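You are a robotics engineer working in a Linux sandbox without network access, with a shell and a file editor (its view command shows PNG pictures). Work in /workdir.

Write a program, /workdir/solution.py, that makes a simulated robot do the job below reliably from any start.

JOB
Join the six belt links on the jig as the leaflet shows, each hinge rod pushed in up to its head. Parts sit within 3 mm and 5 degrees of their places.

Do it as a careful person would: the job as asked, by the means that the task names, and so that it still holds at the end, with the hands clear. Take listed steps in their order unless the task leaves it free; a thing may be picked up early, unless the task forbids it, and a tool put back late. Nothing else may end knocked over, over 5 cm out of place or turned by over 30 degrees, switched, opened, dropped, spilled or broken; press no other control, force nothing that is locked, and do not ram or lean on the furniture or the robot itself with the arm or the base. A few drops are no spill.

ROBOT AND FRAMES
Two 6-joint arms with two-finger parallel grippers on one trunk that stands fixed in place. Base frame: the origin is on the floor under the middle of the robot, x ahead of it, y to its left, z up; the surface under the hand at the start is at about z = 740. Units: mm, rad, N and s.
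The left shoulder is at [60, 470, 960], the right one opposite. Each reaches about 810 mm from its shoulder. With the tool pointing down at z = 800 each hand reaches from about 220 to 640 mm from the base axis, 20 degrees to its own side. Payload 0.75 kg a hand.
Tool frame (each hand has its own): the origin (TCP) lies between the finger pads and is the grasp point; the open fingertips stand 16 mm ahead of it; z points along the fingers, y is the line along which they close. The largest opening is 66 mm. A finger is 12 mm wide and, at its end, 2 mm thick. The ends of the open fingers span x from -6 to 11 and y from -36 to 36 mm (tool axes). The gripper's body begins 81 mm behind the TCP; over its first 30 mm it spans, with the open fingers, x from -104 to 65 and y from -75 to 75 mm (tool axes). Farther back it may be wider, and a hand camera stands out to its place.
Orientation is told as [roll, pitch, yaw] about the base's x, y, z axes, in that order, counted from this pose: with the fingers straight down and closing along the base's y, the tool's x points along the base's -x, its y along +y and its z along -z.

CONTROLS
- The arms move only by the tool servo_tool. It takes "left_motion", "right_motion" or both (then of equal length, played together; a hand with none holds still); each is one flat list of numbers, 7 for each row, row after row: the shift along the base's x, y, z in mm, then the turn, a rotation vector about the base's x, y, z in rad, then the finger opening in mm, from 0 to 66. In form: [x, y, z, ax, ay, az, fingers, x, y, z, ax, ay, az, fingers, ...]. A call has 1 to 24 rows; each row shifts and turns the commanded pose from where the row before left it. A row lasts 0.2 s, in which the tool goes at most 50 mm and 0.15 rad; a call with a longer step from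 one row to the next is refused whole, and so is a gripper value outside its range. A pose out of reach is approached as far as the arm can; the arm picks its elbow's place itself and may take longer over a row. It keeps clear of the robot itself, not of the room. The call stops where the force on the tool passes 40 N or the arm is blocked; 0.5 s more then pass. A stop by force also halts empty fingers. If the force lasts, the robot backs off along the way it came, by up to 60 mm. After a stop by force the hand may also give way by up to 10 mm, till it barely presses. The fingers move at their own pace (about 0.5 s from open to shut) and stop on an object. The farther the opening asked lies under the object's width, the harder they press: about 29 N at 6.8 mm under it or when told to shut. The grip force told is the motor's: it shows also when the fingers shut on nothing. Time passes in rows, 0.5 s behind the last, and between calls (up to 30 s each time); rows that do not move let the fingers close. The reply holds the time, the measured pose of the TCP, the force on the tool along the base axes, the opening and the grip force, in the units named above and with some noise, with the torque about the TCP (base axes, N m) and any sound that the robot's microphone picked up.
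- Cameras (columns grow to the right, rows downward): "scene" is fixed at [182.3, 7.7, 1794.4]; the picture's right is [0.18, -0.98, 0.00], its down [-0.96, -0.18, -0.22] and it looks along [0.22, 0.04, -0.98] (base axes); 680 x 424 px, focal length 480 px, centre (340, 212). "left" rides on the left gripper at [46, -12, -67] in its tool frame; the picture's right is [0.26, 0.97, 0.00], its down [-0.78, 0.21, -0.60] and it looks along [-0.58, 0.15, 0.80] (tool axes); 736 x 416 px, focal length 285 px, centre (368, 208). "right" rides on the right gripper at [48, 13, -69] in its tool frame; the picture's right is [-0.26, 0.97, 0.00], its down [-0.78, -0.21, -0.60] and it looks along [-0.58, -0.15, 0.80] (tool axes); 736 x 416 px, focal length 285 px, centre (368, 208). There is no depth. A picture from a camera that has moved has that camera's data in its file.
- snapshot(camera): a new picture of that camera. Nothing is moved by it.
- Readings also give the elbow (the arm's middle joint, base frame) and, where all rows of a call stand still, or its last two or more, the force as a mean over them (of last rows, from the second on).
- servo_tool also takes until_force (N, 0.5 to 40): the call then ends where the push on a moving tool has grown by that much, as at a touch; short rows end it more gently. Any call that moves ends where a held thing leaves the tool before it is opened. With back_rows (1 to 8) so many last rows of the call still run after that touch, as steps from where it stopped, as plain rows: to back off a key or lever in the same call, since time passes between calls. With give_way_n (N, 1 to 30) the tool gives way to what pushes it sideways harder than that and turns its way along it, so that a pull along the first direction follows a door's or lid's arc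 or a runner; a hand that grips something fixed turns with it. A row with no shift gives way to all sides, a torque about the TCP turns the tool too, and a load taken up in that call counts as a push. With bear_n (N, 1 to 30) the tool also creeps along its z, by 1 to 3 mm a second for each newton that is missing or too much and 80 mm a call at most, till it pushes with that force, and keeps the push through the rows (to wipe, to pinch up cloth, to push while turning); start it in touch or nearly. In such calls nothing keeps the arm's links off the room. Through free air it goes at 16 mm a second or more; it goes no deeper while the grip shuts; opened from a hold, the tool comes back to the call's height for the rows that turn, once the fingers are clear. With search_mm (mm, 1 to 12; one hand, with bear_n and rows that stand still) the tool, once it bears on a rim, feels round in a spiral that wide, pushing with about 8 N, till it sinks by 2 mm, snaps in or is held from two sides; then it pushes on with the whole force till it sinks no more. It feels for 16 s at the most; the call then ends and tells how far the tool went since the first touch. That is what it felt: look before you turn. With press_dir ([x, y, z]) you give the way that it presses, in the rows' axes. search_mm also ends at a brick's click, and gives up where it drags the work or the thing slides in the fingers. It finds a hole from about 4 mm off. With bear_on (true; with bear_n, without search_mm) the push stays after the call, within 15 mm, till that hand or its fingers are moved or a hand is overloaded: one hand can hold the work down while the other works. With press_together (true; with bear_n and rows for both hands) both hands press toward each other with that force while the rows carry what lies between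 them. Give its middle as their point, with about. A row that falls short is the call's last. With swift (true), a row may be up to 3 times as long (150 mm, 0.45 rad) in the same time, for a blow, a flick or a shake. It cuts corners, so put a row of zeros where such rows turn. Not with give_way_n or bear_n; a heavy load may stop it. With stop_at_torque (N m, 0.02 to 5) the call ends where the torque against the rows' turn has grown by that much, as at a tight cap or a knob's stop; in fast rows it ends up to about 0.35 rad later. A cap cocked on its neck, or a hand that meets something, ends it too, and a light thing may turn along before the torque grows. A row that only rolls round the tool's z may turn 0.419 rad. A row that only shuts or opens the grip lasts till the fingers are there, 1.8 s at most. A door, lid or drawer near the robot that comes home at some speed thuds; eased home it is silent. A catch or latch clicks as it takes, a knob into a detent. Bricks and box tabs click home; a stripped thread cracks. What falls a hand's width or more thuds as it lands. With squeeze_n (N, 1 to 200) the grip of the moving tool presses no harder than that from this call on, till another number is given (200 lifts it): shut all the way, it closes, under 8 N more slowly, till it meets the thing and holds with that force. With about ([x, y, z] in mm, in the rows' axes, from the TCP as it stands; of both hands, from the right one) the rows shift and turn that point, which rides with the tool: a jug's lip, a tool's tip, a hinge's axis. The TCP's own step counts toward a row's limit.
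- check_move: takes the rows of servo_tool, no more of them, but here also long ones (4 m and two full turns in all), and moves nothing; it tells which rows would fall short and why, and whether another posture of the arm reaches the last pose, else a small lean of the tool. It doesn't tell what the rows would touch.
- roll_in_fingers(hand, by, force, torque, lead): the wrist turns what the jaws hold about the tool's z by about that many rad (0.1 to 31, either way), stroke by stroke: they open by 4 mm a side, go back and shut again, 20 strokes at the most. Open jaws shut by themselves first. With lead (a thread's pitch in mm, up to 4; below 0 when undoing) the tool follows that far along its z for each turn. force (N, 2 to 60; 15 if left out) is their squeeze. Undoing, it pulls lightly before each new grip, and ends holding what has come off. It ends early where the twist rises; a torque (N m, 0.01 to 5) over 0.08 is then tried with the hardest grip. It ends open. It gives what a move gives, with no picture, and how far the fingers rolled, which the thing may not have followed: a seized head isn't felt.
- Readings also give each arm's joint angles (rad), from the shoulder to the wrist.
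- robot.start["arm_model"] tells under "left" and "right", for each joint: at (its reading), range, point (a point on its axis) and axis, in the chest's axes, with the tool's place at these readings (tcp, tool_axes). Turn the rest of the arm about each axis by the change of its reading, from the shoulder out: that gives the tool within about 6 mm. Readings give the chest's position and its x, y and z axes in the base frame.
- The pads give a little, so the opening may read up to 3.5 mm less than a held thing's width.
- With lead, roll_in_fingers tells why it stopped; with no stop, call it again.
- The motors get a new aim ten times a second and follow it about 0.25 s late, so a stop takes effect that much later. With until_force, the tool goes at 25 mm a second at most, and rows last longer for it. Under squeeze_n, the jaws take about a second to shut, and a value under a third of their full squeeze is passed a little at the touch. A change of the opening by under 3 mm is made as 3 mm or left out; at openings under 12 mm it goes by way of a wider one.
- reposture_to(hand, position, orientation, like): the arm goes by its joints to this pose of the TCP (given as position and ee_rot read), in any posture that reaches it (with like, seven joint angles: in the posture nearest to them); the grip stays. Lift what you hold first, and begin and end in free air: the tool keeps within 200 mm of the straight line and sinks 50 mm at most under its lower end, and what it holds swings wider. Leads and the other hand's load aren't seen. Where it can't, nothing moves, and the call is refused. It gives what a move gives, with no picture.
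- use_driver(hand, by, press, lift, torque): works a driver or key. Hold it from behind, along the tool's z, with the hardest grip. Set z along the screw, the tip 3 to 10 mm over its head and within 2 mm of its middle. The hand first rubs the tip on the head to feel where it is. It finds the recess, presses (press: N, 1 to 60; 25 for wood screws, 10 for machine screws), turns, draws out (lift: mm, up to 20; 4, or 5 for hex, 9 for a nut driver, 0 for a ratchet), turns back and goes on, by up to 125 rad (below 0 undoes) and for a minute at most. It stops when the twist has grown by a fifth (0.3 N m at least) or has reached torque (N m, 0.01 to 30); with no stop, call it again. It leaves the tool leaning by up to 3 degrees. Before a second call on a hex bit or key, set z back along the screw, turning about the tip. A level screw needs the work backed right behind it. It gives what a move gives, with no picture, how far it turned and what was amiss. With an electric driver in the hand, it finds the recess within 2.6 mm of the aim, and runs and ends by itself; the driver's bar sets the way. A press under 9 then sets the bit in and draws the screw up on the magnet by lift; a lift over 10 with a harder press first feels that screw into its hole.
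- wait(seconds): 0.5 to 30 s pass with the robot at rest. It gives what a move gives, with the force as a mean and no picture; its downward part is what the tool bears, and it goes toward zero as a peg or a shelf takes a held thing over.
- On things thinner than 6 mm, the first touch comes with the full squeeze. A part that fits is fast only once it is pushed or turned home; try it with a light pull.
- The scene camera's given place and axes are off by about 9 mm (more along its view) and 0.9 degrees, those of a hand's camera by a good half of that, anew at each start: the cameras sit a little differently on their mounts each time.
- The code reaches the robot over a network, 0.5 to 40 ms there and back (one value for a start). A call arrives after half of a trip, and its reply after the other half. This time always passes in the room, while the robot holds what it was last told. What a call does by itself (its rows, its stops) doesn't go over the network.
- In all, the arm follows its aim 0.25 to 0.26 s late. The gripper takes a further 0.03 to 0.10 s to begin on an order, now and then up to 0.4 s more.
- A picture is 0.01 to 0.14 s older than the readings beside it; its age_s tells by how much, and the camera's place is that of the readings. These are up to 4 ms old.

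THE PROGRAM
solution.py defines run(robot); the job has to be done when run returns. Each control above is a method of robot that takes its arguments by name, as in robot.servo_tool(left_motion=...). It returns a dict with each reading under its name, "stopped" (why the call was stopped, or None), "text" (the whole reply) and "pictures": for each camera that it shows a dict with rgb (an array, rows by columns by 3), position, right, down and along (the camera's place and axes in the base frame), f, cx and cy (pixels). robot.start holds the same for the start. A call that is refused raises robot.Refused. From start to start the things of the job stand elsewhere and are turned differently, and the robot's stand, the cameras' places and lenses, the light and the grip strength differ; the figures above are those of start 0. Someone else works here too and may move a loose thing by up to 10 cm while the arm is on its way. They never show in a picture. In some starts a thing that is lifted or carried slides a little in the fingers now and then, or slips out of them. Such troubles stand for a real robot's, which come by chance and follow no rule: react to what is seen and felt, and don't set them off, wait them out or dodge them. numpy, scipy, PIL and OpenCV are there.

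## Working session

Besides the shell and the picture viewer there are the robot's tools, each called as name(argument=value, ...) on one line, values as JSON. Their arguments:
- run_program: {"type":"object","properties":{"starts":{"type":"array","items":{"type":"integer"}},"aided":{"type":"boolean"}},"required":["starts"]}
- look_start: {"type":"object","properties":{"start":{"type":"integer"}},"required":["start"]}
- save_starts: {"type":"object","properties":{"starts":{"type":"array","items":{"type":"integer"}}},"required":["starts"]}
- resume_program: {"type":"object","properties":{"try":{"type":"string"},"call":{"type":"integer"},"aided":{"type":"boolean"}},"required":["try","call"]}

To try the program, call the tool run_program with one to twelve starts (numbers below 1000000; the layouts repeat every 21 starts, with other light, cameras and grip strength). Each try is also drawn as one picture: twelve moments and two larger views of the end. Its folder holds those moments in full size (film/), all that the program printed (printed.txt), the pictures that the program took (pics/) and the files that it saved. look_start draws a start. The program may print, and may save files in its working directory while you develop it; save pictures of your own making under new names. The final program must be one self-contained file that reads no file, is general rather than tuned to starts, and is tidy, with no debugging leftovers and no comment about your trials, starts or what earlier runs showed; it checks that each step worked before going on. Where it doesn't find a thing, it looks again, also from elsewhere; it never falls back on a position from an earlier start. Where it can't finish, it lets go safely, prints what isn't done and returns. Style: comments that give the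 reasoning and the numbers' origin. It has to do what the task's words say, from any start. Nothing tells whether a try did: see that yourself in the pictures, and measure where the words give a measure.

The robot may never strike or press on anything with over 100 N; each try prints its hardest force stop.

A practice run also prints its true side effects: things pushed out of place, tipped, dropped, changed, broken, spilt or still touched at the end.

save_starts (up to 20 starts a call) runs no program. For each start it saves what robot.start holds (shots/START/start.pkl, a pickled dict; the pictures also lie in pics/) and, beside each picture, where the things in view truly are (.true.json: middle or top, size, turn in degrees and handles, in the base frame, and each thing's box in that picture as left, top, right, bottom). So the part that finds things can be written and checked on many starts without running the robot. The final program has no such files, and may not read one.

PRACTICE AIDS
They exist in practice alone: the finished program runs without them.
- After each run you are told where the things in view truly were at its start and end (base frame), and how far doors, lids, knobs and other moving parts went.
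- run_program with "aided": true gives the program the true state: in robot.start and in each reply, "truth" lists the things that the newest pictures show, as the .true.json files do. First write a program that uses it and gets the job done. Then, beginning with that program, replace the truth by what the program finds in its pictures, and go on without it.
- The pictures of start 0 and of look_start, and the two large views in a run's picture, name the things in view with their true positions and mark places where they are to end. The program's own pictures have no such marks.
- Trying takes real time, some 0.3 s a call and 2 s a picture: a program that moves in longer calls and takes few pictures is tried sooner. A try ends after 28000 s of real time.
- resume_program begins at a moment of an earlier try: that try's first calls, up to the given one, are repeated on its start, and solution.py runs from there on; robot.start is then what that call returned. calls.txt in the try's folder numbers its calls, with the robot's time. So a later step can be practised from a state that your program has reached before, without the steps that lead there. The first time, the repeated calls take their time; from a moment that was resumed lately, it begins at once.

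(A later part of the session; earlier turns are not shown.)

```bash
cd /workdir; cat src/30_view.py src/40_scene.py
```

```text
# ---------------------------------------------------------------- pictures

# A grid over all of the table that the arms can reach.
CELL = 2.0
PLAN = np.dstack(np.meshgrid(np.arange(100, 950, CELL), np.arange(-800, 800, CELL), indexing="ij"))


class View:
    """A picture, the place of its camera, and what is known to stand in the way."""

    def __init__(self, picture, camera=None, screens=()):
        self.rgb = picture["rgb"].astype(np.float32)
        self.f = picture["f"]
        self.centre = np.array([picture["cx"], picture["cy"]]) - 0.5    # pixel middles
        self.size = np.array(self.rgb.shape[1::-1])
        self.camera = told_camera(picture) if camera is None else camera
        self.screens = list(screens)
        self.smooth = cv2.GaussianBlur(self.rgb, (0, 0), 0.6)
        # Most of a picture is even, so the median slope is the grain; an edge has to top it.
        slope = np.linalg.norm(self.smooth[:, 2:] - self.smooth[:, :-2], axis=2)
        self.faint = max(3.0, 1.2 * float(np.median(slope)))
        self.cache = {}

    def follow(self, motion):
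        """Moves the camera, with what rides along with it, to where it has turned out to be."""
        self.camera = motion @ self.camera
        self.screens = [part if isinstance(part, Thing) else (part[0], motion @ part[1])
                        for part in self.screens]

    def project(self, points):
        """Pixels and depths of points in the world."""
        local = apply(inv(self.camera), points)
        depth = local[..., 2]
        return self.centre + self.f * local[..., :2] / np.maximum(depth, 1)[..., None], depth

    def ground(self, pixel, z):
        """Where the ray of a pixel meets the height z."""
        ray = self.camera[:3, :3] @ np.r_[(np.asarray(pixel) - self.centre) / self.f, 1]
        return self.camera[:3, 3] + ray * (z - self.camera[2, 3]) / ray[2]

    def inside(self, points, border=3):
        uv, depth = self.project(points)
        return (depth > 15) & ((uv > border) & (uv < self.size - 1 - border)).all(-1)

    def clear(self, points, others=()):
        """Which points are in the picture with nothing in front of them."""
        seen = self.inside(points)
        for shape, T in self.screens + list(others):
            back = inv(T)
            seen[seen] = ~shape.hides(apply(back, self.camera[:3, 3]), apply(back, points[seen]))
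        return seen

    def outline(self, parts):
        """The edge points of these (shape, pose) pairs that show, and their tangents."""
        points, tangents = [], []
        for shape, T in parts:
            p, t = shape.outline(apply(inv(T), self.camera[:3, 3]))
            points.append(apply(T, p))
            tangents.append(t @ T[:3, :3].T)
        points, tangents = np.concatenate(points), np.concatenate(tangents)
        seen = self.clear(points, parts)
        return points[seen], tangents[seen]

    def normals(self, points, tangents):
        along = self.project(points + 0.1 * tangents)[0] - self.project(points)[0]
        along /= np.linalg.norm(along, axis=1)[:, None] + 1e-9
        return np.c_[-along[:, 1], along[:, 0]]

    def paint(self, colour):
        """From 0 to 1, how much each pixel looks like this colour of plastic."""
        if colour not in self.cache:
            r, g, b = np.log(cv2.GaussianBlur(self.rgb, (0, 0), 0.8) + 8).transpose(2, 0, 1)
            lit = np.maximum(r, np.maximum(g, b)) > np.log(36)
            # Colour ratios are taken against the table's, which fills most of any picture, so
            # that the camera's colour cast drops out.
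            bright = g > np.percentile(g, 55)
            red, blue = r - g - np.median((r - g)[bright]), b - g - np.median((b - g)[bright])
            # Measured (red, blue): blue links (-0.1, 0.7), yellow (0.1, -0.6), rods (0.4, -0.3),
            # wood (0.15, -0.25), and white plastic, steel and paper (-0.05, 0.1).
            light = (g - np.median(g[bright]) + 0.45) / 0.2
            level = np.minimum.reduce({
                "blue": [(blue - 0.35) / 0.2],
                "yellow": [(-blue - 0.33) / 0.15, (0.28 - red) / 0.08],
                "orange": [(red - 0.24) / 0.12],
                "wood": [(red - 0.04) / 0.05, (blue + 0.5) / 0.1],
                "white": [(blue - 0.03) / 0.04, (0.33 - blue) / 0.1, light],
                "table": [(0.07 - np.hypot(red, blue)) / 0.02, light]}[colour])
            self.cache[colour] = (np.clip(level, 0, 1) * lit).astype(np.float32)
        return self.cache[colour]

    def from_above(self, image, z):
        """An image of this view laid out on the grid PLAN at the height z."""
        uv = self.project(np.dstack([PLAN, np.full(PLAN.shape[:2], z)]))[0].astype(np.float32)
        return cv2.remap(image, uv[..., 0], uv[..., 1], cv2.INTER_LINEAR)

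    def lure(self, blur, colour):
        """For each of 8 directions, how much of an edge (and of the colour) is near a pixel."""
        if "edges" not in self.cache:
            gx, gy = (cv2.Sobel(self.smooth, -1, *d) / 4 for d in ((1, 0), (0, 1)))
            xx, xy, yy = (gx * gx).sum(2), (gx * gy).sum(2), (gy * gy).sum(2)
            power = np.sqrt(xx + yy)
            level = power ** 2 / (power ** 2 + (3 * self.faint) ** 2)
            double = np.arctan2(2 * xy, xx - yy)
            maps = np.array([level * np.maximum(np.cos(double - k * np.pi / 4), 0) ** 3
                             for k in range(8)], np.float32)
            self.cache["edges"] = maps - 0.5 * maps.mean(0)     # clutter is no edge
        if (blur, colour) not in self.cache:
            # Blurring thins a line out; the gain gives it back its height.
            maps = np.array([cv2.GaussianBlur(m, (0, 0), blur) for m in self.cache["edges"]])
            maps = np.tanh(maps * (0.6 + 0.6 * blur))
            if colour:
                maps += 0.5 * cv2.GaussianBlur(self.paint(colour), (0, 0), blur)
            self.cache[blur, colour] = maps
        return self.cache[blur, colour]

    def nearest_edges(self, uv, normals, reach):
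        """Distance along each normal to the likeliest edge, and that edge's strength."""
        s = np.arange(-reach - 1, reach + 1.01, 0.5)
        profile = 0
        for k in (-1, 0, 1):
            start = uv + k * normals[:, ::-1] * (1, -1)
            at = (start[:, None] + s[:, None] * normals[:, None]).astype(np.float32)
            profile = profile + cv2.remap(self.smooth, at[..., 0], at[..., 1], cv2.INTER_LINEAR,
                                          borderMode=cv2.BORDER_REPLICATE) / 3
        slope, s = np.linalg.norm(profile[:, 2:] - profile[:, :-2], axis=2), s[1:-1]
        middle = slope[:, 1:-1]
        peaks = (middle >= slope[:, 2:]) & (middle > slope[:, :-2])
        merit = peaks * np.sqrt(middle) * np.exp(-0.5 * (s[1:-1] / (0.6 * reach)) ** 2)
        rows, best = np.arange(len(uv)), merit.argmax(1) + 1
        a, b, c = (slope[rows, best + k] for k in (-1, 0, 1))
        found = merit.max(1) > 0
        fine = np.where(found, 0.25 * (a - c) / np.minimum(a - 2 * b + c, -1e-6), 0)
        return s[best] + fine, b * found


def told_camera(picture):
    axes = np.array([picture["right"], picture["down"], picture["along"]], float).T
    return pose(picture["position"], Rotation.from_matrix(axes).as_matrix())


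class Fit:
    """Moves a rigid group of parts till its edges lie on those of one or more pictures.

    The group is expected where parts puts it, give or take sigma (mm and rad, along and
    about the axes of the pose pivot). Afterwards move is the motion found, score the share of
    its edge points that met an edge, count their number, and spread the remaining doubt.
    """

    def __init__(self, views, parts, pivot, sigma, search=0):
        self.views, self.parts, self.pivot = views, parts, pivot
        self.sigma = np.array(sigma, float)
        self.move, self.score, self.count = np.eye(4), 0.0, 0
        self.spread = np.diag(self.sigma ** 2)
        seen = self.outlines(np.zeros(6))
        if sum(len(p) for p, _ in seen) < 12:
            return
        starts = [np.zeros(6)] + (self.search(seen[0], search) if search else [])
        tried = [self.refine(x, seen, (6, 4, 3, 2) if k == 0 else (3, 3, 2))
                 for k, x in enumerate(starts)]
        x = max(tried, key=lambda t: t[1] - 0.004 * norm(t[0] / self.sigma) ** 2)[0]
        seen = self.outlines(x)
        self.count = sum(len(p) for p, _ in seen)
        if self.count >= 12:
            x, self.score, self.spread = self.refine(x, seen, (2, 2, 1.5))
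            self.move = self.motion(x)

    def motion(self, x):
        return self.pivot @ twist(x) @ inv(self.pivot)

    def outlines(self, x):
        """What shows of the group when moved by x, given in its expected place."""
        M = self.motion(x)
        seen = [view.outline([(s, M @ T) for s, T in self.parts]) for view in self.views]
        return [(apply(inv(M), p), t @ M[:3, :3]) for p, t in seen]

    def slopes(self, view, points, x):
        """Pixels of the points, and how they change with each element of x."""
        uv = view.project(apply(self.motion(x), points))[0]
        steps = np.diag([1e-2] * 3 + [1e-4] * 3)
        return uv, np.stack([(view.project(apply(self.motion(x + d), points))[0] - uv) / d.sum()
                             for d in steps], axis=2)

    def refine(self, x, seen, reaches):
        prior = np.diag(self.sigma ** -2.0)
        for reach in reaches:
            rows, gaps, strengths, plays = [], [], [], []
            M = self.motion(x)
            for view, (points, tangents) in zip(self.views, seen):
                if len(points):
                    uv, J = self.slopes(view, points, x)
                    normals = view.normals(apply(M, points), tangents @ M[:3, :3].T)
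                    gap, strength = view.nearest_edges(uv, normals, reach)
                    rows.append(np.einsum("ni,nij->nj", normals, J))
                    gaps.append(gap)
                    strengths.append(strength / view.faint)
                    # An edge is found to 0.6 pixels, and the shapes are right to 0.2 mm.
                    plays.append(np.hypot(0.6, 0.2 * view.f / view.project(apply(M, points))[1]))
            J, gap, strength, play = map(np.concatenate, (rows, gaps, strengths, plays))
            trust = np.clip((strength - 0.5) / 3, 0, 1)
            dx = np.zeros(6)
            for _ in range(5):      # least squares that give way to outliers
                weight = trust / (1 + ((gap - J @ dx) / (0.25 * reach)) ** 2)
                normal = (J.T * weight) @ J + prior
                dx = np.linalg.solve(normal, (J.T * weight) @ gap - prior @ x)
            x = x + dx
        met = np.clip(strength / 2, 0, 1) * np.exp(-0.5 * ((gap - J @ dx) / play) ** 2)
        return x, float(met.mean()), np.linalg.inv(normal)

    def search(self, seen, rounds):
        """Starts for refine: random poses, bred on ever sharper maps of the first picture."""
        view, rng = self.views[0], np.random.default_rng(0)
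        if len(seen[0]) < 12:
            return []
        some = rng.permutation(len(seen[0]))[:220]
        points, tangents = seen[0][some], seen[1][some]
        normals = view.normals(points, tangents)
        turn = np.round(np.arctan2(normals[:, 1], normals[:, 0]) * 8 / np.pi).astype(int) % 8
        J = np.einsum("ni,nij->nj", normals, self.slopes(view, points, np.zeros(6))[1])
        local = apply(inv(self.pivot), points).astype(np.float32)
        to_camera = inv(view.camera) @ self.pivot
        colours = {shape.colour for shape, _ in self.parts}
        colour = colours.pop() if len(colours) == 1 else None

        def merit(X, blur):
            R = to_camera[:3, :3] @ Rotation.from_rotvec(X[:, 3:]).as_matrix()
            c = R.astype(np.float32) @ local.T
            c += apply(to_camera, X[:, :3]).astype(np.float32)[:, :, None]
            scale = np.float32(view.f) / np.maximum(c[:, 2], 1)
            u, v = ((c[:, k] * scale + np.float32(view.centre[k] + 0.5)).astype(np.int32)
                    for k in (0, 1))
            within = (u >= 0) & (u < view.size[0]) & (v >= 0) & (v < view.size[1])
            hits = view.lure(blur, colour)[turn, v * within, u * within]
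            return (np.where(within, hits, 0.15).mean(1)
                    - 0.004 * ((X / self.sigma) ** 2).sum(1))

        starts = []
        for _ in range(rounds):
            X = rng.normal(size=(2000, 6)) * self.sigma
            for blur in (5.0, 5.0, 2.5, 2.5, 2.5, 1.2, 1.2):
                best = X[np.argsort(-merit(X, blur))[:50]]
                # Offspring differ by about the blur in the picture, whichever way they move.
                spread = np.linalg.inv(J.T @ J / len(J) * 4 / blur ** 2
                                       + np.diag(4 / self.sigma ** 2))
                noise = rng.normal(size=(750, 6)) @ np.linalg.cholesky(spread).T
                X = np.r_[best, np.repeat(best, 15, 0) + noise]
            starts.append(X[np.argmax(merit(X, 1.2))])
        return starts


# ---------------------------------------------------------------- the table from above

# Outlines as rectangles (x, y, half sizes), for a first rough search.
LINK_PRINT = [(0, 0, 17, 42)] + [(s * 24, s * y, 8, 6) for s in (-1, 1) for y in (-35, -7, 21)]
ROD_PRINT = [(0, -41.5, 5.5, 9), (0, 8, 2.75, 41)]


def matches(plan, rectangles, directions, count, apart, border=8, unknown=None):
    """Best places (score, x, y, direction) of an outline in a map: filled, and empty around."""
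    half = int((max(np.hypot(abs(x) + a, abs(y) + b) for x, y, a, b in rectangles) + border) / CELL)
    cells = np.dstack(np.mgrid[-half:half + 1, -half:half + 1]) * CELL
    if unknown is not None:
        plan = np.where(unknown, 0.3, plan).astype(np.float32)
    scores = []
    for direction in directions:
        local = cells @ rot("z", direction - np.pi / 2)[:2, :2]
        outside = np.min([(np.abs(local - r[:2]) - r[2:]).max(2) for r in rectangles], axis=0)
        core = np.clip(0.5 - outside / CELL, 0, 1)
        rim = (outside > CELL / 2) & (outside < border)
        scores.append(cv2.filter2D(plan, -1, core / core.sum() - rim / rim.sum()))
    best, which, found = np.max(scores, axis=0), np.argmax(scores, axis=0), []
    for _ in range(count):
        at = np.unravel_index(best.argmax(), best.shape)
        found.append((best[at], *PLAN[at], directions[which[at]]))
        best[np.linalg.norm(PLAN - PLAN[at], axis=2) < apart] = -1
    return found


def settle(view, shape, T, sigma=(4, 4, 1e-3, 1e-6, 1e-6, 0.08), search=0):
    """A level part's pose, made exact on the picture's edges, and the fit."""
    fit = Fit([view], [(shape, T)], T, sigma, search)
    return fit.move @ T, fit


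def covered(view, parts):
    """The picture's pixels that these parts fill, a little widened."""
    mask = np.zeros(view.rgb.shape[:2], np.uint8)
    for shape, T in parts:
        uv = view.project(apply(T, shape.edges[:, 0]))[0]
        cv2.fillConvexPoly(mask, cv2.convexHull(uv.round().astype(np.int32)), 1)
    return cv2.dilate(mask, np.ones((3, 3)))


def find_jig(view):
    """The jig's front faces the robot, so only turns of up to 30 degrees are tried."""
    plan = view.from_above(view.paint("white"), JIG_Z)
    rough = matches(plan, [(0, 0, 164, 39)], np.radians(np.arange(-30, 31, 3)), 3, 100)
    fits = [settle(view, JIG, flat(x, y, JIG_Z, a), (6, 6, 1e-3, 1e-6, 1e-6, 0.03), 1)
            for score, x, y, a in rough if score > 0.3]
    T, fit = max(fits, key=lambda f: f[1].score, default=(None, None))
    return T if fit and fit.score > 0.4 else None


def find_leaflet(view, jig):
    """Its lower edge is where a long band of paper begins behind the jig."""
    paper = np.maximum(view.paint("white"), view.paint("blue")) * (1 - covered(view, [(JIG, jig)]))
    plan = view.from_above(paper.astype(np.float32), TABLE)
    plan[PLAN[..., 0] < jig[0, 3]] = 0
    best = (0.4, None)
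    cells = np.dstack(np.mgrid[-130:131, -130:131]) * CELL
    for direction in np.radians(np.arange(-30, 31, 3)):
        x, y = np.moveaxis(cells @ rot("z", direction - np.pi / 2)[:2, :2], 2, 0)
        core = (np.abs(x) < 210) & (y > 0) & (y < 24)
        front = (np.abs(x) < 210) & (y < 0) & (y > -24)
        ends = (np.abs(x) > 216) & (np.abs(x) < 250) & (y > 0) & (y < 24)
        score = cv2.filter2D(plan, -1, core / core.sum() - front / front.sum()
                             - 0.3 * ends / ends.sum())
        if score.max() > best[0]:
            at = np.unravel_index(score.argmax(), score.shape)
            best = (score[at], flat(*PLAN[at], TABLE, direction))
    return best[1]


def find_table(view, jig):
    """For each cell of PLAN, how far it lies inside the table's edges."""
    bare = (view.from_above(view.paint("table"), TABLE) > 0.5).astype(np.uint8)
    labels = cv2.connectedComponents(cv2.morphologyEx(bare, cv2.MORPH_OPEN, np.ones((7, 7))))[1]
    around = labels[(np.linalg.norm(PLAN - jig[:2, 3], axis=2) < 220) & (labels > 0)]
    top = np.zeros_like(bare)
    if len(around):
        cells = cv2.findNonZero((labels == np.bincount(around).argmax()).astype(np.uint8))
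        cv2.fillConvexPoly(top, cv2.convexHull(cells), 1)
    return cv2.distanceTransform(np.pad(top, 1), cv2.DIST_L2, 5)[1:-1, 1:-1] * CELL


def find_rest(view):
    """The wooden rest, or None."""
    plan = view.from_above(view.paint("wood"), TABLE + 15)
    score, x, y, a = matches(plan, [(0, 0, 100, 40)], np.radians(np.arange(0, 180, 6)), 1, 0, 20)[0]
    return flat(x, y, TABLE, a) if score > 0.35 else None


def find_links(view, colour, known):
    """Links of one colour that stand on the table, the likeliest first."""
    z = TABLE + 11
    rough = matches(view.from_above(view.paint(colour), z), LINK_PRINT,
                    np.radians(np.arange(0, 180, 7.5)), 7, 55, unknown=view.from_above(known, z))
    fits = [settle(view, LINKS[colour], flat(x, y, TABLE, a)) + (score,)
            for score, x, y, a in rough if score > 0.3]
    # Real links score 0.6 to 0.9 on their edges, streaks on the floor under 0.4.
    fits.sort(key=lambda f: -f[1].score - f[2])
    return [T for T, fit, _ in fits if fit.score > 0.47]


def find_rods(view, z, known):
    """Rods that lie level at this height."""
    plan = view.from_above(view.paint("orange"), z)
    rough = matches(plan, ROD_PRINT, np.radians(np.arange(0, 360, 4)), 14, 12,
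                    unknown=view.from_above(known, z))
    # A blurred rod matches nearly as well end for end; in doubt its head is toward the robot.
    rough.sort(key=lambda m: -m[0] - 0.02 * np.cos(m[3]))
    rods = []
    for score, x, y, a in rough:
        again = any((np.abs(apply(inv(T), (x, y, z))[:2] - (0, 32)) < (12, 70)).all() for T in rods)
        if score > 0.45 and not again:
            T = flat(x, y, z, a) @ pose((0, (HEAD - SHAFT) / 2, 0))
            T, fit = settle(view, ROD, T, (2, 4, 1e-3, 1e-6, 1e-6, 0.04))
            if fit.score > 0.45:
                rods.append(T)
    return rods
```

```bash
cd /workdir; cat src/50_arm.py src/60_room.py
```

```text
# ---------------------------------------------------------------- arms

# Lengths and joint ranges as robot.start["arm_model"] gives them. The joints are counted as
# waist, shoulder, elbow, forearm roll, wrist bend, wrist roll. The wrist is kept bent by
# 0.2 rad at least: when it is straight, its two roll joints swing wildly.
UPPER, KINK, FOREARM, HAND = np.hypot(300, 60), np.arctan2(60, 300), 300.0, 199.7
LOWEST = np.array([-3.05, -1.81, 0.04, -3.05, 0.2, -3.05])
HIGHEST = np.array([3.05, 1.22, 3.10, 3.05, 2.19, 3.05])
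STRETCH = UPPER + FOREARM - 2.5         # the wrist's farthest, with the elbow still a bit bent
DOWN = np.diag([-1.0, 1.0, -1.0])       # the tool's axes at roll, pitch and yaw 0
OPEN = 66.0
# By how much a moving joint trails its aim for friction: three quarters of what was measured,
# so that making up for it never overshoots.
FRICTION = np.array([0.003, 0.011, 0.005, 0.004, 0.004, 0.004])


def leaning(direction, lean):
    """Tool axes that close across a direction, with the wrist leaning back from it."""
    return rot("z", direction) @ rot("y", -lean) @ DOWN


def facing(T):
    """The direction across which a tool closes, as leaning() takes it."""
    return heading(T) - np.pi / 2


def forward(shoulder, q):
    """The poses of the forearm (at the elbow) and of the tool for these joint angles."""
    upper = rot("z", q[0]) @ rot("y", q[1] + KINK)
    fore = pose(shoulder + UPPER * upper[:, 2], rot("z", q[0]) @ rot("y", q[1] + q[2]))
    wrist = pose((0, 0, FOREARM), rot("z", q[3]) @ rot("y", q[4]) @ rot("z", q[5]))
    return fore, fore @ wrist @ pose((0, 0, HAND))


def inverse(shoulder, T):
    """Joint angles, elbow up, and the wrist's distance, for one tool pose or an array of them."""
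    w = T[..., :3, 3] - HAND * T[..., :3, 2] - shoulder
    distance = np.linalg.norm(w, axis=-1)
    cosine = (distance ** 2 - UPPER ** 2 - FOREARM ** 2) / (2 * UPPER * FOREARM)
    bend = np.arccos(np.clip(cosine, -1, 1))
    waist = np.arctan2(w[..., 1], w[..., 0])
    tilt = (np.arctan2(np.hypot(w[..., 0], w[..., 1]), w[..., 2])
            - np.arctan2(FOREARM * np.sin(bend), UPPER + FOREARM * np.cos(bend)))
    fore = Rotation.from_euler("ZY", np.c_[np.ravel(waist), np.ravel(tilt + bend)]).inv()
    M = fore.as_matrix().reshape(np.shape(waist) + (3, 3)) @ T[..., :3, :3]
    return np.stack([waist, tilt - KINK, bend + KINK, np.arctan2(M[..., 1, 2], M[..., 0, 2]),
                     np.arccos(np.clip(M[..., 2, 2], -1, 1)),
                     np.arctan2(M[..., 2, 1], -M[..., 2, 0])], axis=-1), distance


class Arm:
    """One arm, moved by the true poses of its tool, in the frame of the scene camera's map.

    The true pose differs from the readings by an offset in each joint and by the map's shift;
    both are learnt from pictures of the jig. What that leaves over at the latest picture is
    kept as a local correction.
    """

    def __init__(self, robot, hand):
        self.robot, self.hand = robot, hand
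        self.side = 1 if hand == "left" else -1
        self.shoulder = (np.array(robot.start["chest position"])
                         + robot.start["arm_model"][hand]["point"][1])
        self.offsets, self.shift, self.local = np.zeros(6), np.zeros(3), np.zeros(6)
        self.sightings = []
        self.take(robot.start)
        self.aim, self.width = self.read, OPEN      # as last told
        self.goal = self.angles                     # where the joints are meant to be
        self.way = np.zeros(6)                      # -1 to 1: how each joint moved last
        self.lag = np.zeros(6)                      # how far the aim must lead, beyond friction
        self.mount = None                           # the camera, in the tool's frame
        self.load = None                            # the held Thing, posed in the tool's frame

    def take(self, reply):
        turn = Rotation.from_euler("xyz", reply[self.hand + "_ee_rot"]).as_matrix()
        self.read = pose(reply[self.hand + "_position"], turn @ DOWN)
        self.angles = inverse(self.shoulder, self.read)[0]
        self.opening = reply[self.hand + "_width"]
        self.force = np.array(reply[self.hand + "_wrist_force"])

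    def true_pose(self, angles):
        T = shifted(forward(self.shoulder, angles + self.offsets)[1], self.shift)
        return nudged(T, self.local)

    @property
    def tool(self):
        return self.true_pose(self.angles)

    def solve(self, T):
        """Motor angles and the wrist's distance for true tool poses."""
        T = np.array(T)
        T[..., :3, 3] -= self.shift + self.local[:3]
        T[..., :3, :3] = Rotation.from_rotvec(-self.local[3:]).as_matrix() @ T[..., :3, :3]
        q, distance = inverse(self.shoulder, T)
        return q - self.offsets, distance

    def strain(self, T, spare=1.0):
        """How awkward poses are: 0 if easy, infinite if too near the end of the arm's range."""
        q, distance = self.solve(T)
        within = ((q > LOWEST + 0.1 * spare) & (q < HIGHEST - 0.1 * spare)).all(-1)
        cost = np.maximum(distance - 560, 0) / 20 + 5 * np.maximum(0.5 - q[..., 4], 0)
        return np.where(within & (distance < STRETCH - 6 * spare), cost, np.inf)

    def raised(self, T, by):
        """The pose so much higher, and drawn in if the arm would be too short for that."""
        if by <= 0:
            return T
        T = shifted(T, by * UP)
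        q, distance = self.solve(T)
        return shifted(T, -max(distance - STRETCH + 6, 0) * rot("z", q[0])[:, 0])

    def correct(self, true):
        """Takes the tool to be at this pose now."""
        self.local = np.zeros(6)
        self.local = step(self.tool, true)

    def learn(self, true):
        """Fits the joint offsets and the map's shift to all poses seen at the jig so far."""
        if all(np.abs(self.angles - q).max() > 0.08 for q, _ in self.sightings):
            self.sightings.append((self.angles, true))
        # Expected sizes of the nine unknowns, and of what they leave unexplained (mm, rad).
        sizes = np.array([0.012, 0.012, 0.012, 0.035, 0.035, 0.035, 25, 25, 8])
        noise = np.array([1.5, 1.5, 1.5, 0.007, 0.007, 0.007])

        def misfit(x):
            misses = [step(shifted(forward(self.shoulder, q + x[:6])[1], x[6:]), T) / noise
                      for q, T in self.sightings]
            return np.concatenate(misses + [x / sizes])

        x = least_squares(misfit, np.r_[self.offsets, self.shift], x_scale=sizes).x
        self.offsets, self.shift = x[:6], x[6:]
        self.correct(true)

    def move(self, path, pace=30.0, width=None, **options):
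        """Goes through true poses at so many mm a row; returns why it stopped, or None."""
        self.width = self.width if width is None else width
        rows, last = [], self.true_pose(self.goal)
        for T in path:
            way = step(last, T)
            for point in between(last, T, int(max(norm(way[:3]) / pace, norm(way[3:]) / 0.11)) + 1):
                if np.isinf(self.strain(point, spare=0)):
                    raise Mishap(f"the {self.hand} arm can't reach")
                rows.append(self.solve(point)[0])
            last = T
        return self.play(rows, **options)

    def play(self, goals, **options):
        rows = []
        for q in goals:
            self.way = np.clip(self.way + (q - self.goal) / 0.002, -1, 1)
            aim = q + self.lag + FRICTION * self.way
            aim[2] = max(aim[2], KINK + 0.1)        # the elbow is never told to lock straight
            aim = forward(self.shoulder, np.clip(aim, LOWEST - (0, 0, 0, 0, 0.1, 0), HIGHEST))[1]
            way = step(self.aim, aim)
            count = int(max(norm(way[:3]) / 49, norm(way[3:]) / 0.148)) + 1     # a row's limits
            rows += [[*(way / count), self.width]] * count
            self.aim, self.goal = aim, q
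        for k in range(0, len(rows), 24):
            motion = {self.hand + "_motion": np.ravel(rows[k:k + 24]).tolist()}
            reply = self.robot.servo_tool(**motion, **options)
            self.take(reply)
            stopped = reply["stopped"] or ("out of reach" in reply["text"] and "out of reach")
            if stopped:
                # The rows left undone aren't told, so the aim is taken to be at the hand.
                self.aim, self.goal = self.read, self.angles
                self.way, self.lag = np.zeros(6), np.zeros(6)
                return stopped
        return None

    def go(self, path, pace=30.0, width=None):
        """A move that is meant to touch nothing."""
        stopped = self.move(path, pace, width)
        if stopped:
            raise Mishap(f"the {self.hand} arm stopped: {stopped}")

    def pause(self, seconds=0.5):
        self.take(self.robot.wait(seconds=seconds))

    def grip(self, width, rows=5):
        """Opens or shuts the fingers, which may be up to 1 s in starting and travelling."""
        self.width = width
        self.play([self.goal] * rows)

    def holds(self, thickness):
        """The pads give, so the opening may read 3.5 mm under the width of what is held."""
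        return max(thickness - 3.5, 2) < self.opening < thickness + 1.5

    def allow_for_lag(self, share=1.0):
        self.lag += share * np.clip(self.goal - self.angles, -0.04, 0.04)

    def miss(self, T, point=(0, 0, 0)):
        """From where a point of the tool is to where it would be at the pose T."""
        return apply(T, point) - apply(self.tool, point)

    def creep(self, T, tolerance=3.0, stride=12.0):
        """Goes to T in short moves, each of which makes up for the miss of the one before."""
        start = self.true_pose(self.goal)
        stages = between(start, T, int(norm(step(start, T)[:3]) / stride) + 1)
        for k, stage in enumerate(stages + [T] * 3):
            if k >= len(stages) and norm(self.miss(T)) < tolerance:
                break
            self.allow_for_lag(0.7 if k else 0)
            self.go([stage], pace=8)

    def approach(self, T, way, tolerance, point=FINGER_TIP, run=24.0, tries=8):
        """Comes to T along a direction, and again, till a point of the tool is near that line.

        The joints stick, so small corrections at the goal do nothing or too much; but the
        same run-up ends at the same place within a millimetre, and so does what follows it.
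        """
        for _ in range(tries):
            self.go([shifted(T, -run * way)] * 2 + between(shifted(T, -run * way), T, 6), pace=12)
            miss = self.miss(T, point)
            along, turn = miss @ way, step(self.tool, T)[3:]
            if norm(miss - along * way) < tolerance and abs(along) < 2.5 and norm(turn) < 0.02:
                return True
            self.allow_for_lag(1.0 if norm(miss) > 3 else 0.6)
        return False
# ---------------------------------------------------------------- what stands where

SLOTS = [pose(((k - 2.5) * PITCH, 0, 0)) for k in range(6)]                     # on the jig
HINGES = [pose(((k - 2) * PITCH, -HALF_WIDTH + 0.5, HINGE_Z)) for k in range(5)]    # rods, home
FOREARM_SKIN = np.array([(x, y, z) for x in (-30, 30) for y in (-30, 30) for z in range(0, 331, 30)])


class Room:
    """The arms, what is known of the things on the table, and ways between them."""

    def __init__(self, robot):
        self.robot = robot
        self.arms = [Arm(robot, hand) for hand in HANDS]
        self.jig = self.table = None
        self.leaflet, self.rest = [], []
        self.links, self.rods = [], []          # still loose
        self.belt, self.hinged = [], {}         # links on the jig, and rods in them by hinge
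        self.closed = set()                     # hinges whose rod was seen to be home
        self.lost = []                          # parts as they were when they left the fingers
        self.mishaps = 0

    def other(self, arm):
        return self.arms[arm is self.arms[0]]

    def things(self, *without):
        everything = ([self.jig] + self.leaflet + self.rest + self.links + self.rods + self.belt
                      + list(self.hinged.values()))
        return [t for t in everything if t is not None and t not in without]

    def forget(self, thing):
        self.links, self.rods = ([t for t in ts if t is not thing] for ts in (self.links, self.rods))

    def hand_parts(self, arm):
        load = [(arm.load.shape, arm.tool @ arm.load.T)] if arm.load else []
        return [(GRIPPER, arm.tool)] + fingers(arm.tool, arm.opening) + load

    def room_for(self, arm, T, width, things, load=None):
        """The clearance of a gripper at T, of its forearm and of what it holds."""
        fore = shifted(forward(arm.shoulder, arm.solve(T)[0] + arm.offsets)[0], arm.shift)
        body = np.r_[apply(T, BODY_SKIN), apply(fore, FOREARM_SKIN)]
        tips = apply(T, finger_skin(width))
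        if tips[:, 2].min() < TABLE:        # short of that, the fingers may graze the table
            return 0.0
        held = apply(T @ load.T, load.shape.skin) if load else np.zeros((0, 3))
        return min(body[:, 2].min() - TABLE,
                   clearance(np.r_[body, tips, held], [*things, (BEAM, pose(arm.shift))]))

    def inland(self, point):
        """How far a point lies inside the table's edges."""
        cell = np.clip((point[:2] - PLAN[0, 0]) / CELL, 0, np.array(self.table.shape) - 1)
        return self.table[tuple(cell.astype(int))]

    # ------------------------------------------------------------ travelling

    def arc(self, arm, A, B, pull):
        """Poses from A to B that swing the wrist about the shoulder, drawn in on the way."""
        ends = []
        for T in (A, B):
            w = T[:3, 3] - HAND * T[:3, 2] - arm.shoulder - arm.shift
            waist = np.arctan2(w[1], w[0])
            ends.append([waist, np.hypot(w[0], w[1]), T[2, 3], wrap(facing(T) - waist)])
        a, b = np.array(ends)
        tilts = [pose(R=rot("z", -facing(T)) @ T[:3, :3]) for T in (A, B)]
        length = max(abs(b[0] - a[0]) * 700, abs(b[1] - a[1]) + 2 * pull, abs(b[2] - a[2]),
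                     abs(b[3] + b[0] - a[3] - a[0]) * 200, norm(step(*tilts)) * 200)
        count, path = int(length / 24) + 1, []
        for k, tilt in enumerate(between(*tilts, count), 1):
            waist, radius, z, turn = a + (b - a) * k / count
            radius -= pull * np.sqrt(abs(np.sin(np.pi * k / count)))
            R = rot("z", waist + turn) @ tilt[:3, :3]
            p = arm.shoulder + arm.shift + radius * rot("z", waist)[:, 0] + HAND * R[:, 2]
            path.append(pose((p[0], p[1], z), R))
        return path

    def route(self, arm, goal, width):
        """The lowest free way to goal, as a rise and a path; a thing that slips falls little."""
        start = arm.tool
        things = self.things() + self.hand_parts(self.other(arm))
        ends = [self.room_for(arm, T, width, things, arm.load) for T in (start, goal)]
        for margin in (18, 8, 3):
            for rise, pull in sorted(itertools.product((0, 20, 40, 70, 110, 160), (0, 40, 90, 150)),
                                     key=lambda c: c[0] + 0.5 * c[1]):
                z = min(start[2, 3], goal[2, 3]) + rise
                A, B = (arm.raised(T, z - T[2, 3]) for T in (start, goal))
                path = self.arc(arm, A, B, pull) + between(B, goal, int(rise / 24) + 1)
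                if np.isinf(arm.strain([A] + path, spare=0.2)).any():
                    continue
                if np.abs(np.diff(arm.solve([A] + path)[0], axis=0)).max() > 0.6:
                    continue        # a roll joint would have to go round the other way
                if arm.load and min(self.inland((T @ arm.load.T)[:3, 3]) for T in path) < min(
                        60, *(self.inland((T @ arm.load.T)[:3, 3]) - 10 for T in (start, goal))):
                    continue        # what slips must not fall off the table
                # Near its ends the way can't be freer than they are.
                if all(self.room_for(arm, T, width, things, arm.load) >= min(
                        [margin] + [room - 1 + norm(step(T, end)[:3]) / 5
                                    for room, end in zip(ends, (start, goal))]) for T in path):
                    return A, path
        return None

    def travel(self, arm, goal, width=None):
        """Takes a hand through free air; an empty one may stand upright on the way."""
        width = arm.width if width is None else width
        for via in (False, True):
            if via and not arm.load:
                self.stand_up(arm)
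            route = self.route(arm, goal, max(width, arm.width))
            if route:
                # Rising leaves the soft joints at their lowest, so what is learnt of their lag
                # here keeps the hand at or over its way.
                if route[0][2, 3] > arm.tool[2, 3] + 1:
                    arm.go([route[0]])
                    arm.allow_for_lag()
                return arm.go(route[1], width=width)
        raise Mishap(f"the {arm.hand} hand finds no free way")

    def stand_up(self, arm):
        """Brings a hand upright and high over the table, at an easy reach."""
        here = arm.angles[0]
        goal = pose(arm.shoulder + arm.shift + (*(380 * rot("z", here)[:2, 0]), 0), leaning(here, 0))
        route = self.route(arm, goal, arm.width)
        if route:
            arm.go([route[0]] + route[1])

    def withdraw(self, arm):
        """Takes a hand that is among things a little way out, to where there is most room."""
        here, things = arm.tool, self.things()

        def room(way):
            poses = [shifted(here, k * way) for k in (10, 25, 45)]
            if np.isinf(arm.strain(poses, spare=0.1)).any():
                return -np.inf
            return sum(self.room_for(arm, T, arm.opening, things, arm.load) for T in poses)

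        if here[2, 3] < JIG_Z + 90:
            inward = -rot("z", arm.angles[0])[:, 0]
            ways = [UP, -here[:3, 2], (2 * UP + inward) / 2.2, (UP + 2 * inward) / 2.2]
            way = max(ways, key=lambda way: room(way) + 10 * way[2])
            if np.isfinite(room(way)):
                arm.move([shifted(here, 45 * way)], pace=8)

    def park(self, arm):
        """Takes a hand to the side, out of the scene camera's view of the table."""
        direction = arm.side * 1.2
        goal = pose(arm.shoulder + arm.shift + (100, arm.side * 270, 40), leaning(direction, 0))
        if norm(arm.miss(goal)) > 60:
            self.travel(arm, goal)

    # ------------------------------------------------------------ looking

    def picture(self, camera):
        return self.robot.snapshot(camera=camera)["pictures"][camera]

    def view(self, arm, *without):
        """A new picture from a hand, with all known things but these as screens."""
        arm.pause()
        screens = (fingers(arm.tool, arm.opening) + self.things(*without)
                   + [Thing(*part) for part in self.hand_parts(self.other(arm))[:3]])
        return View(self.picture(arm.hand), arm.tool @ arm.mount, screens)

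    def calibrate(self, arm):
        """Finds the camera's place on the hand from the fingers, dark against the table."""
        for reach, turn in ((340, 0), (380, -0.5), (420, -0.3), (340, -0.8)):
            R = leaning(arm.side * turn, 0)
            self.travel(arm, pose(arm.shoulder + reach * rot("z", arm.side * turn)[:, 0] + 40 * UP, R))
            arm.pause()
            picture = self.picture(arm.hand)
            view = View(picture, inv(arm.read) @ told_camera(picture))
            # The task's "good half" of 9 mm and 0.9 degrees, most of it along the view.
            fit = Fit([view], fingers(np.eye(4), arm.opening, FINGERS),
                      pose(FINGER_TIP, view.camera[:3, :3]), (3, 3, 8, 0.006, 0.006, 0.006), 3)
            if fit.score > 0.7:
                arm.mount = inv(fit.move) @ view.camera
                return
        raise Mishap(f"the {arm.hand} camera doesn't show its fingers")

    def sight_jig(self, arm, view=None, doubt=(4, 0.015)):
        """Sets right where the hand is taken to be, by the jig and the links on it."""
        parts = [self.jig] + self.belt
        view = view or self.view(arm)
        view.screens = [part for part in view.screens if part not in parts]
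        for wider in (1, 2.5):
            fit = Fit([view], parts, arm.tool, wider * np.repeat(doubt, 3),
                      search=4 if wider * doubt[0] > 2 else 0)
            if fit.score > 0.55 and fit.count > 40:
                view.follow(inv(fit.move))
                (arm.learn if fit.count > 250 else arm.correct)(inv(fit.move) @ arm.tool)
                return True
        return False

    def get_bearings(self, arm):
        """Looks at the jig from high up and from three sides, which ties the arm to the map."""
        seen = 0
        for turn, lean, height in ((-0.5, 0.3, 170), (0.3, 0.45, 130), (-1.1, 0.5, 110),
                                   (-0.7, 0.2, 220), (0, 0.4, 170), (-0.3, 0.6, 110)):
            direction = heading(self.jig.T) + arm.side * turn
            for aside in range(60, 400, 40):
                goal = pose(apply(self.jig.T, (-arm.side * aside, 0, height))
                            - height * np.tan(lean + 0.3) * rot("z", direction)[:, 0],
                            leaning(direction, lean))
                if arm.strain(goal, spare=2) < 1.5 and self.room_for(
                        arm, goal, OPEN, self.things()) >= 40:
                    self.travel(arm, goal)
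                    seen += self.sight_jig(arm, doubt=(6, 0.025) if seen else (18, 0.035))
                    break
            if seen == 3:
                return
        if not seen:
            raise Mishap(f"the {arm.hand} camera doesn't find the jig")

    def survey(self):
        """Finds all loose things anew in the scene camera's picture."""
        for arm in self.arms:
            self.park(arm)
        view = View(self.picture("scene"))
        if self.jig is None:
            jig = find_jig(view)
            if jig is None:
                raise Mishap("the jig isn't to be seen")
            self.jig, self.table = Thing(JIG, jig), find_table(view, jig)
        leaflet, rest = find_leaflet(view, self.jig.T), find_rest(view)
        self.leaflet = self.leaflet if leaflet is None else [Thing(LEAFLET, leaflet)]
        self.rest = self.rest if rest is None else [Thing(REST, rest)]
        view.screens = [self.jig] + self.belt
        known = covered(view, [self.jig] + self.leaflet + self.belt + list(self.hinged.values()))
        self.links = []
        for colour in RIB_TOP:
            wanted = BELT[len(self.belt):].count(colour)
            found = find_links(view, colour, known)[:wanted] if wanted else []
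            self.links += [Thing(LINKS[colour], T) for T in found]
        self.rods = []
        for T in find_rods(view, ROD_Z, known):
            middle = apply(T, (0, (SHAFT - HEAD) / 2, 0))
            if not any((np.abs(apply(inv(r.T), middle)[:2]) < (100, 35)).all() for r in self.rest):
                T = lying(*view.ground(view.project(T[:3, 3])[0], TABLE + 5)[:2], heading(T))
            else:
                T = T if not self.rods or self.rods[0].T[:3, 1] @ T[:3, 1] > -0.9 else T @ END_FOR_END
            self.rods.append(Thing(ROD, T))
```

```bash
cd /workdir; cat src/70_plan.py src/75_rodplan.py
```

```text
# ---------------------------------------------------------------- planning a link's moves

HALF_TURN = pose(R=rot("z", np.pi))
LEANS = np.radians([0, 10, 20, 28, 35, 41, 46])     # more would put the camera on the table
HOVER = 55.0                    # from here the hand's camera shows all of a link
OPENING = 22.0                  # fits between a link's knuckles, and between two ribs


class Hold:
    """How a tool grips a part: its pose in the part's frame, and the width gripped."""

    def __init__(self, tip, direction, lean, thickness, cost, roll=0.0):
        R = leaning(direction, lean)
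        # tip is where the fingertips' lower corner goes; their middle is 5 mm from it.
        self.T = pose(np.array(tip) + UP * 5 * np.sin(lean) - R @ FINGER_TIP, R)
        # A tool may come in rolled about its x; the part then tilts to it as the fingers shut.
        self.before = self.T @ pose((0, 0, 11), rot("x", roll)) @ pose((0, 0, -11))
        self.thickness, self.cost = thickness, cost + abs(lean - 0.45)
        self.openings = (OPENING + 6,) if roll else (OPENING, thickness + 8)


def rib_holds(colour):
    """The tips stay 4 mm over the body, or 17 mm under a tall rib's top; the middle is best."""
    z = max(BODY_Z + 4, RIB_TOP[colour] - 17)
    return [Hold((0, along, z), np.pi / 2, lean, 4.4, abs(along - 5) / 30)
            for lean in LEANS for along in (-26, -14, 0, 8, 17, 27)]


RIB_HOLDS = {colour: rib_holds(colour) for colour in RIB_TOP}
# For a far link that lies across the arm; it is only taken to another spot in these ways.
KNUCKLE_HOLDS = [Hold((-27, y, 3), 0, lean, 12.2, 2 + abs(y) / 40)
                 for lean in LEANS[:-1] for y in (35.4, 7.1, -21.2)]
TILTING_HOLDS = [Hold((0, y, RIB_TOP["white"] - 15), np.pi / 2, lean, 4.4,
                      2 + 4 * abs(roll) + abs(y) / 30, roll)
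                 for roll in (-0.6, -0.5, -0.35, 0.35, 0.5, 0.6) for y in (-27, -15, 0, 15, 27)
                 for lean in (0.1, 0.4)]


# By the head, 3 mm behind its shoulder: deep, or with the fingertips 1 mm over the table.
# An upright hand meets the links' ribs before the rod is home, which costs a second move.
ROD_HOLDS = [Hold((0, -3 - 5 * np.cos(lean), z), np.pi / 2, lean, 2 * HEAD_RADIUS,
                  cost + 0.4 * (lean < 0.3))
             for lean in LEANS[:-1] for z, cost in ((-5 - 5 * np.sin(lean), 0), (-4.5, 0.5 + lean))]
# Shut fingers behind the head; leaning by over 20 degrees, they touch it with their very tips.
ROD_PUSHES = [Hold((0, -HEAD - 5 * np.cos(lean), -2 - 10 * np.sin(lean)), np.pi / 2, lean, 0, 0)
              for lean in LEANS[2:]]
THREADED = 50.0                 # so far in, a rod lies in four knuckles and holds by itself


def holds_of(link):
    colour = link.shape.colour
    return RIB_HOLDS[colour] + KNUCKLE_HOLDS + (TILTING_HOLDS if colour == "white" else [])


def tightness(room):
    """What it costs to have only so many mm of room; the hand is placed to about 2 mm."""
    return np.inf if room < 3 else max(12 - room, 0) / 3


class Pick:
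    """A way to take a part: arm and hold, opening, way in, and the slide before the lift."""

    def __init__(self, arm, thing, tool, hold, cost):
        self.arm, self.thing, self.tool, self.hold, self.cost = arm, thing, tool, hold, cost
        self.width = self.way = self.slide = None


class Planner:
    """Chooses arms and holds. The arms are short, so many parts go by a free spot first."""

    def __init__(self, room):
        self.room = room
        self.failed = []        # tool poses of picks that went wrong
        self.chosen = []        # places where links were set aside; they may stay there

    def grudge(self, tool):
        return 2 * sum(norm(step(tool, T) / np.repeat((12, 0.1), 3)) < 1 for T in self.failed)

    def rough_picks(self, thing, arms, holds):
        """Picks within reach, the cheapest first, not yet checked for room."""
        picks = []
        turns = [np.eye(4)] if thing.shape is ROD else [np.eye(4), HALF_TURN]
        for arm, turn in itertools.product(arms, turns):
            tools = thing.T @ turn @ np.array([hold.before for hold in holds])
            strains = np.maximum(arm.strain(tools), arm.strain(pose(UP * 25) @ tools))
            picks += [Pick(arm, thing, tool, hold, hold.cost + strain + self.grudge(tool))
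                      for tool, hold, strain in zip(tools, holds, strains) if np.isfinite(strain)]
        return sorted(picks, key=lambda pick: pick.cost)

    def work_out(self, pick, things):
        """Finds a pick's opening, way in and way out; returns what its tightness costs."""
        arm, tool, best = pick.arm, pick.tool, -np.inf
        for width, way in itertools.product(pick.hold.openings, (-UP, tool[:3, 2])):
            if best >= 12 or np.isinf(arm.strain(shifted(tool, -HOVER * way), spare=0.5)):
                continue
            room = np.inf
            for back in (0, 12, 24, 40, HOVER):
                if room >= 3:
                    T = shifted(tool, -back * way)
                    room = min(room, self.room.room_for(arm, T, width, things))
            if room > best + 1:
                best, pick.width, pick.way = room, width, way
        pick.slide = self.way_out(pick, things) if best >= 3 else None
        return np.inf if pick.slide is None else tightness(best) + norm(pick.slide) / 30

    def way_out(self, pick, things):
        """The shortest slide over the table after which the part can be lifted freely."""
        load = Thing(pick.thing.shape, inv(pick.hold.T))

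        def room(T):
            return self.room.room_for(pick.arm, T, pick.hold.thickness, things, load)

        start = room(pick.tool)
        slides = [length * rot("z", heading(self.room.jig.T) + k * np.pi / 4)[:, 0]
                  for length in (10, 20, 32, 46) for k in (0, 4, 1, 3, 5, 7, 2, 6)]
        for slide in [np.zeros(3)] + slides:
            out = shifted(pick.tool, slide + 3 * UP)
            rise = between(out, shifted(out, 60 * UP), 5)
            if (np.isfinite(pick.arm.strain([out] + rise, spare=0.5)).all()
                    and all(room(T) > (8 if slide.any() else 5) for T in rise)
                    and all(room(T) > min(start, 4) - 1 for T in between(pick.tool, out, 3))):
                return slide
        return None

    def picks(self, thing, holds, arms=None, things=None, most=None):
        """Picks that fit and are nearly as good as the best, the cheapest first."""
        things = self.room.things(thing) if things is None else things
        found = []
        for pick in self.rough_picks(thing, arms or self.room.arms, holds):
            if found and pick.cost > min(p.cost for p in found) + 3 or len(found) == most:
                break
            pick.cost += self.work_out(pick, things)
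            if np.isfinite(pick.cost):
                found.append(pick)
        return sorted(found, key=lambda pick: pick.cost)

    def setting(self, arm, tool, things):
        """What it costs to bring the tool straight down to this pose and to open it there."""
        poses = [shifted(tool, UP * up) for up in (0, 20, HOVER)]
        cost = arm.strain(poses).max()
        for T in poses:
            if np.isfinite(cost):
                cost += tightness(self.room.room_for(arm, T, OPENING, things)) / 2
        return cost

    def spots(self, things):
        """Places (x, y) on the table, well inside its edges and clear of all things."""
        grid = (slice(None, None, 12),) * 2
        points = PLAN[grid][self.room.table[grid] > 70]
        points = points[np.linalg.norm(points - self.room.jig.T[:2, 3], axis=1) < 450]
        return [p for p in points
                if clearance(np.array([(*p, TABLE + 10), (*p, TABLE + 40)]), things, 50) > 45]

    def places_for(self, arm):
        """Where a hand can set down what it holds, the easiest first."""
        things, held = self.room.things(), arm.tool @ arm.load.T
        turns = heading(held) + np.array((0, -0.5, 0.5, -1, 1))
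        places = [lying(*p, a) if arm.load.shape is ROD else flat(*p, TABLE, a)
                  for p in self.spots(things) for a in turns]
        costs = [arm.strain(shifted(T @ inv(arm.load.T), 5 * UP)) + norm(step(held, T)[:2]) / 100
                 for T in places]
        found = []
        for k in np.argsort(costs):
            if len(found) < 3 and clearance(apply(places[k], arm.load.shape.skin), things) > 20:
                if self.setting(arm, shifted(places[k] @ inv(arm.load.T), 5 * UP), things) < 4:
                    found.append(places[k])
        return found

    def by_a_spot(self, picks, goal, onward, things, places):
        """The best (cost, pick, place) from which a part can go on to goal in one move.

        onward lists (cost, arm, hold) for that move; places are the poses to choose from.
        """
        thing = picks[0].thing
        turned = np.array([places] if thing.shape is ROD else [places, places @ HALF_TURN])
        picks, onward = ([way for way in ways if apply(places[0] @ hold(way).T, FINGER_SKIN)[
            :, 2].min() > TABLE] for ways, hold in ((picks, lambda p: p.hold), (onward, lambda o: o[2])))
        if not picks or not onward:
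            return np.inf, None, None
        there = np.array([pick.cost + pick.arm.strain(places @ pick.hold.T) for pick in picks])
        back = np.array([cost + arm.strain(turned @ hold.T).min(0) for cost, arm, hold in onward])
        detour = sum(np.linalg.norm(places[:, :2, 3] - T[:2, 3], axis=1) for T in (thing.T, goal))
        least = there.min(0) + back.min(0) + detour / 150
        best = (np.inf, None, None)
        for k in np.argsort(least):
            if least[k] >= best[0] - 0.3:
                break
            free = clearance(apply(places[k], thing.shape.skin), things)
            if free < 15:
                continue
            first, pick = min(((picks[j].cost + self.setting(
                picks[j].arm, places[k] @ picks[j].hold.T, things), picks[j])
                for j in np.argsort(there[:, k])[:3]), key=lambda f: f[0])
            second = min(onward[j][0] + self.setting(onward[j][1], T @ onward[j][2].T, things)
                         for j in np.argsort(back[:, k])[:3] for T in turned[:, k])
            cost = first + second + detour[k] / 150 + max(30 - free, 0) / 15
            best = (cost, pick, places[k]) if cost < best[0] else best
        return best

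    def seated(self, slot):
        return Thing(LINKS[BELT[slot]], self.room.jig.T @ SLOTS[slot])

    def link_move(self, link, slot, direct=True):
        """(cost, pick, place) of the best next move of a link; no place means its slot."""
        holds, seat = RIB_HOLDS[link.shape.colour], self.room.jig.T @ SLOTS[slot]
        things = self.room.things(link) + [self.seated(k) for k in range(len(self.room.belt), slot)]
        seats = [(hold.cost + self.setting(arm, seat @ hold.T, things), arm, hold)
                 for arm in self.room.arms for hold in holds]
        seats = [s for s in seats if np.isfinite(s[0])]
        picks = self.picks(link, holds_of(link))
        moves = [(pick.cost + cost + norm(step(link.T, seat)[:2]) / 150, pick, None)
                 for pick in picks for cost, arm, hold in seats
                 if direct and arm is pick.arm and hold is pick.hold]
        # A second grasp is worth as much as a tight or a far-stretched first one.
        if picks and seats and min([m[0] for m in moves], default=np.inf) > 6:
            places = np.array([flat(*p, TABLE, a) for p in self.spots(things)
                               for a in np.arange(16) * np.pi / 8])
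            cost, pick, place = self.by_a_spot(picks, seat, seats, things, places)
            moves.append((cost + 3, pick, place))
        return min(moves, key=lambda m: m[0], default=(np.inf, None, None))

    def next_link_move(self):
        """(pick, place) of the next move: a link for the next slot, or one that it would box in."""
        room, slot = self.room, len(self.room.belt)
        placed = self.seated(slot)
        moves = [self.link_move(link, slot) for link in room.links if link.shape is placed.shape]
        cost, pick, place = min(moves, key=lambda m: m[0], default=(np.inf, None, None))
        if np.isinf(cost):
            # Perhaps another link is in the way.
            others = [link for link in room.links if any(
                self.picks(wanted, holds_of(wanted), things=room.things(wanted, link), most=1)
                for wanted in room.links if wanted.shape is placed.shape is not link.shape)]
        else:
            others = [link for link in room.links if place is None and link is not pick.thing
                      and self.boxed_in(link, placed, pick.thing)]
        for link in others:
            later = slot + 1 + BELT[slot + 1:].index(link.shape.colour)
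            aside = self.link_move(link, later, direct=False)
            if np.isfinite(aside[0]):
                self.chosen.append(aside[2])
                return aside[1:]
        return pick, place

    def boxed_in(self, link, placed, gone):
        if norm(step(link.T, placed.T)[:2]) > 220 or any(
                norm(step(link.T, T)[:2]) < 25 for T in self.chosen):
            return False
        holds, things = holds_of(link), self.room.things(link, gone)
        now, then = (min([p.cost for p in self.picks(link, holds, things=t, most=6)], default=np.inf)
                     for t in (things, things + [placed]))
        return then > now + 1.5

    # ------------------------------------------------------------ rods

    def runs(self, hinge, holds, backs, width):
        """(cost, arm, hold, home) of ways to move along a hinge, from and to so far out.

        A rod is round, so the tool may be rolled about it, toward its own shoulder.
        """
        things, found = self.room.things(self.room.hinged.get(hinge)), []
        for arm, hold, roll in itertools.product(self.room.arms, holds, (0, 0.25, 0.5, 0.7)):
            home = self.room.jig.T @ HINGES[hinge] @ pose(R=rot("y", -arm.side * roll))
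            poses = [home @ pose((0, -back, 0)) @ hold.T for back in backs]
            cost = hold.cost + 1.5 * roll + arm.strain(poses).max()
            if np.isfinite(cost):
                cost += tightness(min(self.room.room_for(arm, T, width, things) for T in poses))
                found.append((cost, arm, hold, home))
        return sorted((f for f in found if np.isfinite(f[0])), key=lambda f: f[0])

    def next_rod_move(self, hinge):
        """(pick, home, place) of the next move; a rod goes to a place if it needs the other arm."""
        room = self.room
        runs = self.runs(hinge, ROD_HOLDS, (SHAFT + 35, SHAFT - THREADED), OPENING)
        picks = [pick for rod in room.rods for pick in self.picks(rod, ROD_HOLDS)]
        moves = [(pick.cost + cost, pick, home, None) for pick in picks
                 for cost, arm, hold, home in runs if arm is pick.arm and hold is pick.hold]
        if picks and runs and min([m[0] for m in moves], default=np.inf) > 4:
            rod = min(picks, key=lambda pick: pick.cost).thing
            things = room.things(rod)
            places = np.array([lying(*p, heading(room.jig.T) + a) @ pose((0, -30, 0))
                               for p in self.spots(things) for a in np.arange(-3, 4) * 0.4])
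            cost, pick, place = self.by_a_spot([p for p in picks if p.thing is rod], runs[0][3],
                                               [run[:3] for run in runs], things, places)
            moves.append((cost + 1, pick, None, place))
        return min(moves, key=lambda m: m[0], default=(0, None, None, None))[1:]

    def lookouts(self, arm, target, busy):
        """Poses from which a hand's camera sees a point past the parts busy, the best first."""
        found, things = [], self.room.things() + busy
        screens = [(shape, P) for shape, P in things if shape is not ROD]
        for turn, lean, distance in itertools.product((0.6, 0.9, 1.2, 1.5), (0.3, 0.5, 0.7),
                                                      (160, 190, 220, 260, 300)):
            R = leaning(heading(self.room.jig.T) - arm.side * turn, lean)
            # 0.38 rad off the tool's z, the camera looks just under its own fingertips.
            eye = target - distance * R @ rot("y", -0.38)[:, 2]
            T = pose(eye - R @ arm.mount[:3, 3], R)
            cost = arm.strain(T, spare=1.5) / 2 + abs(turn - 1.1) + abs(lean - 0.6) + distance / 60
            hidden = any(shape.hides(apply(inv(P), eye), apply(inv(P), [target]))[0]
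                         for shape, P in screens)
            if np.isfinite(cost) and not hidden and self.room.room_for(arm, T, OPEN, things) > 30:
                found.append((cost, T))
        return [T for _, T in sorted(found, key=lambda f: f[0])]
```

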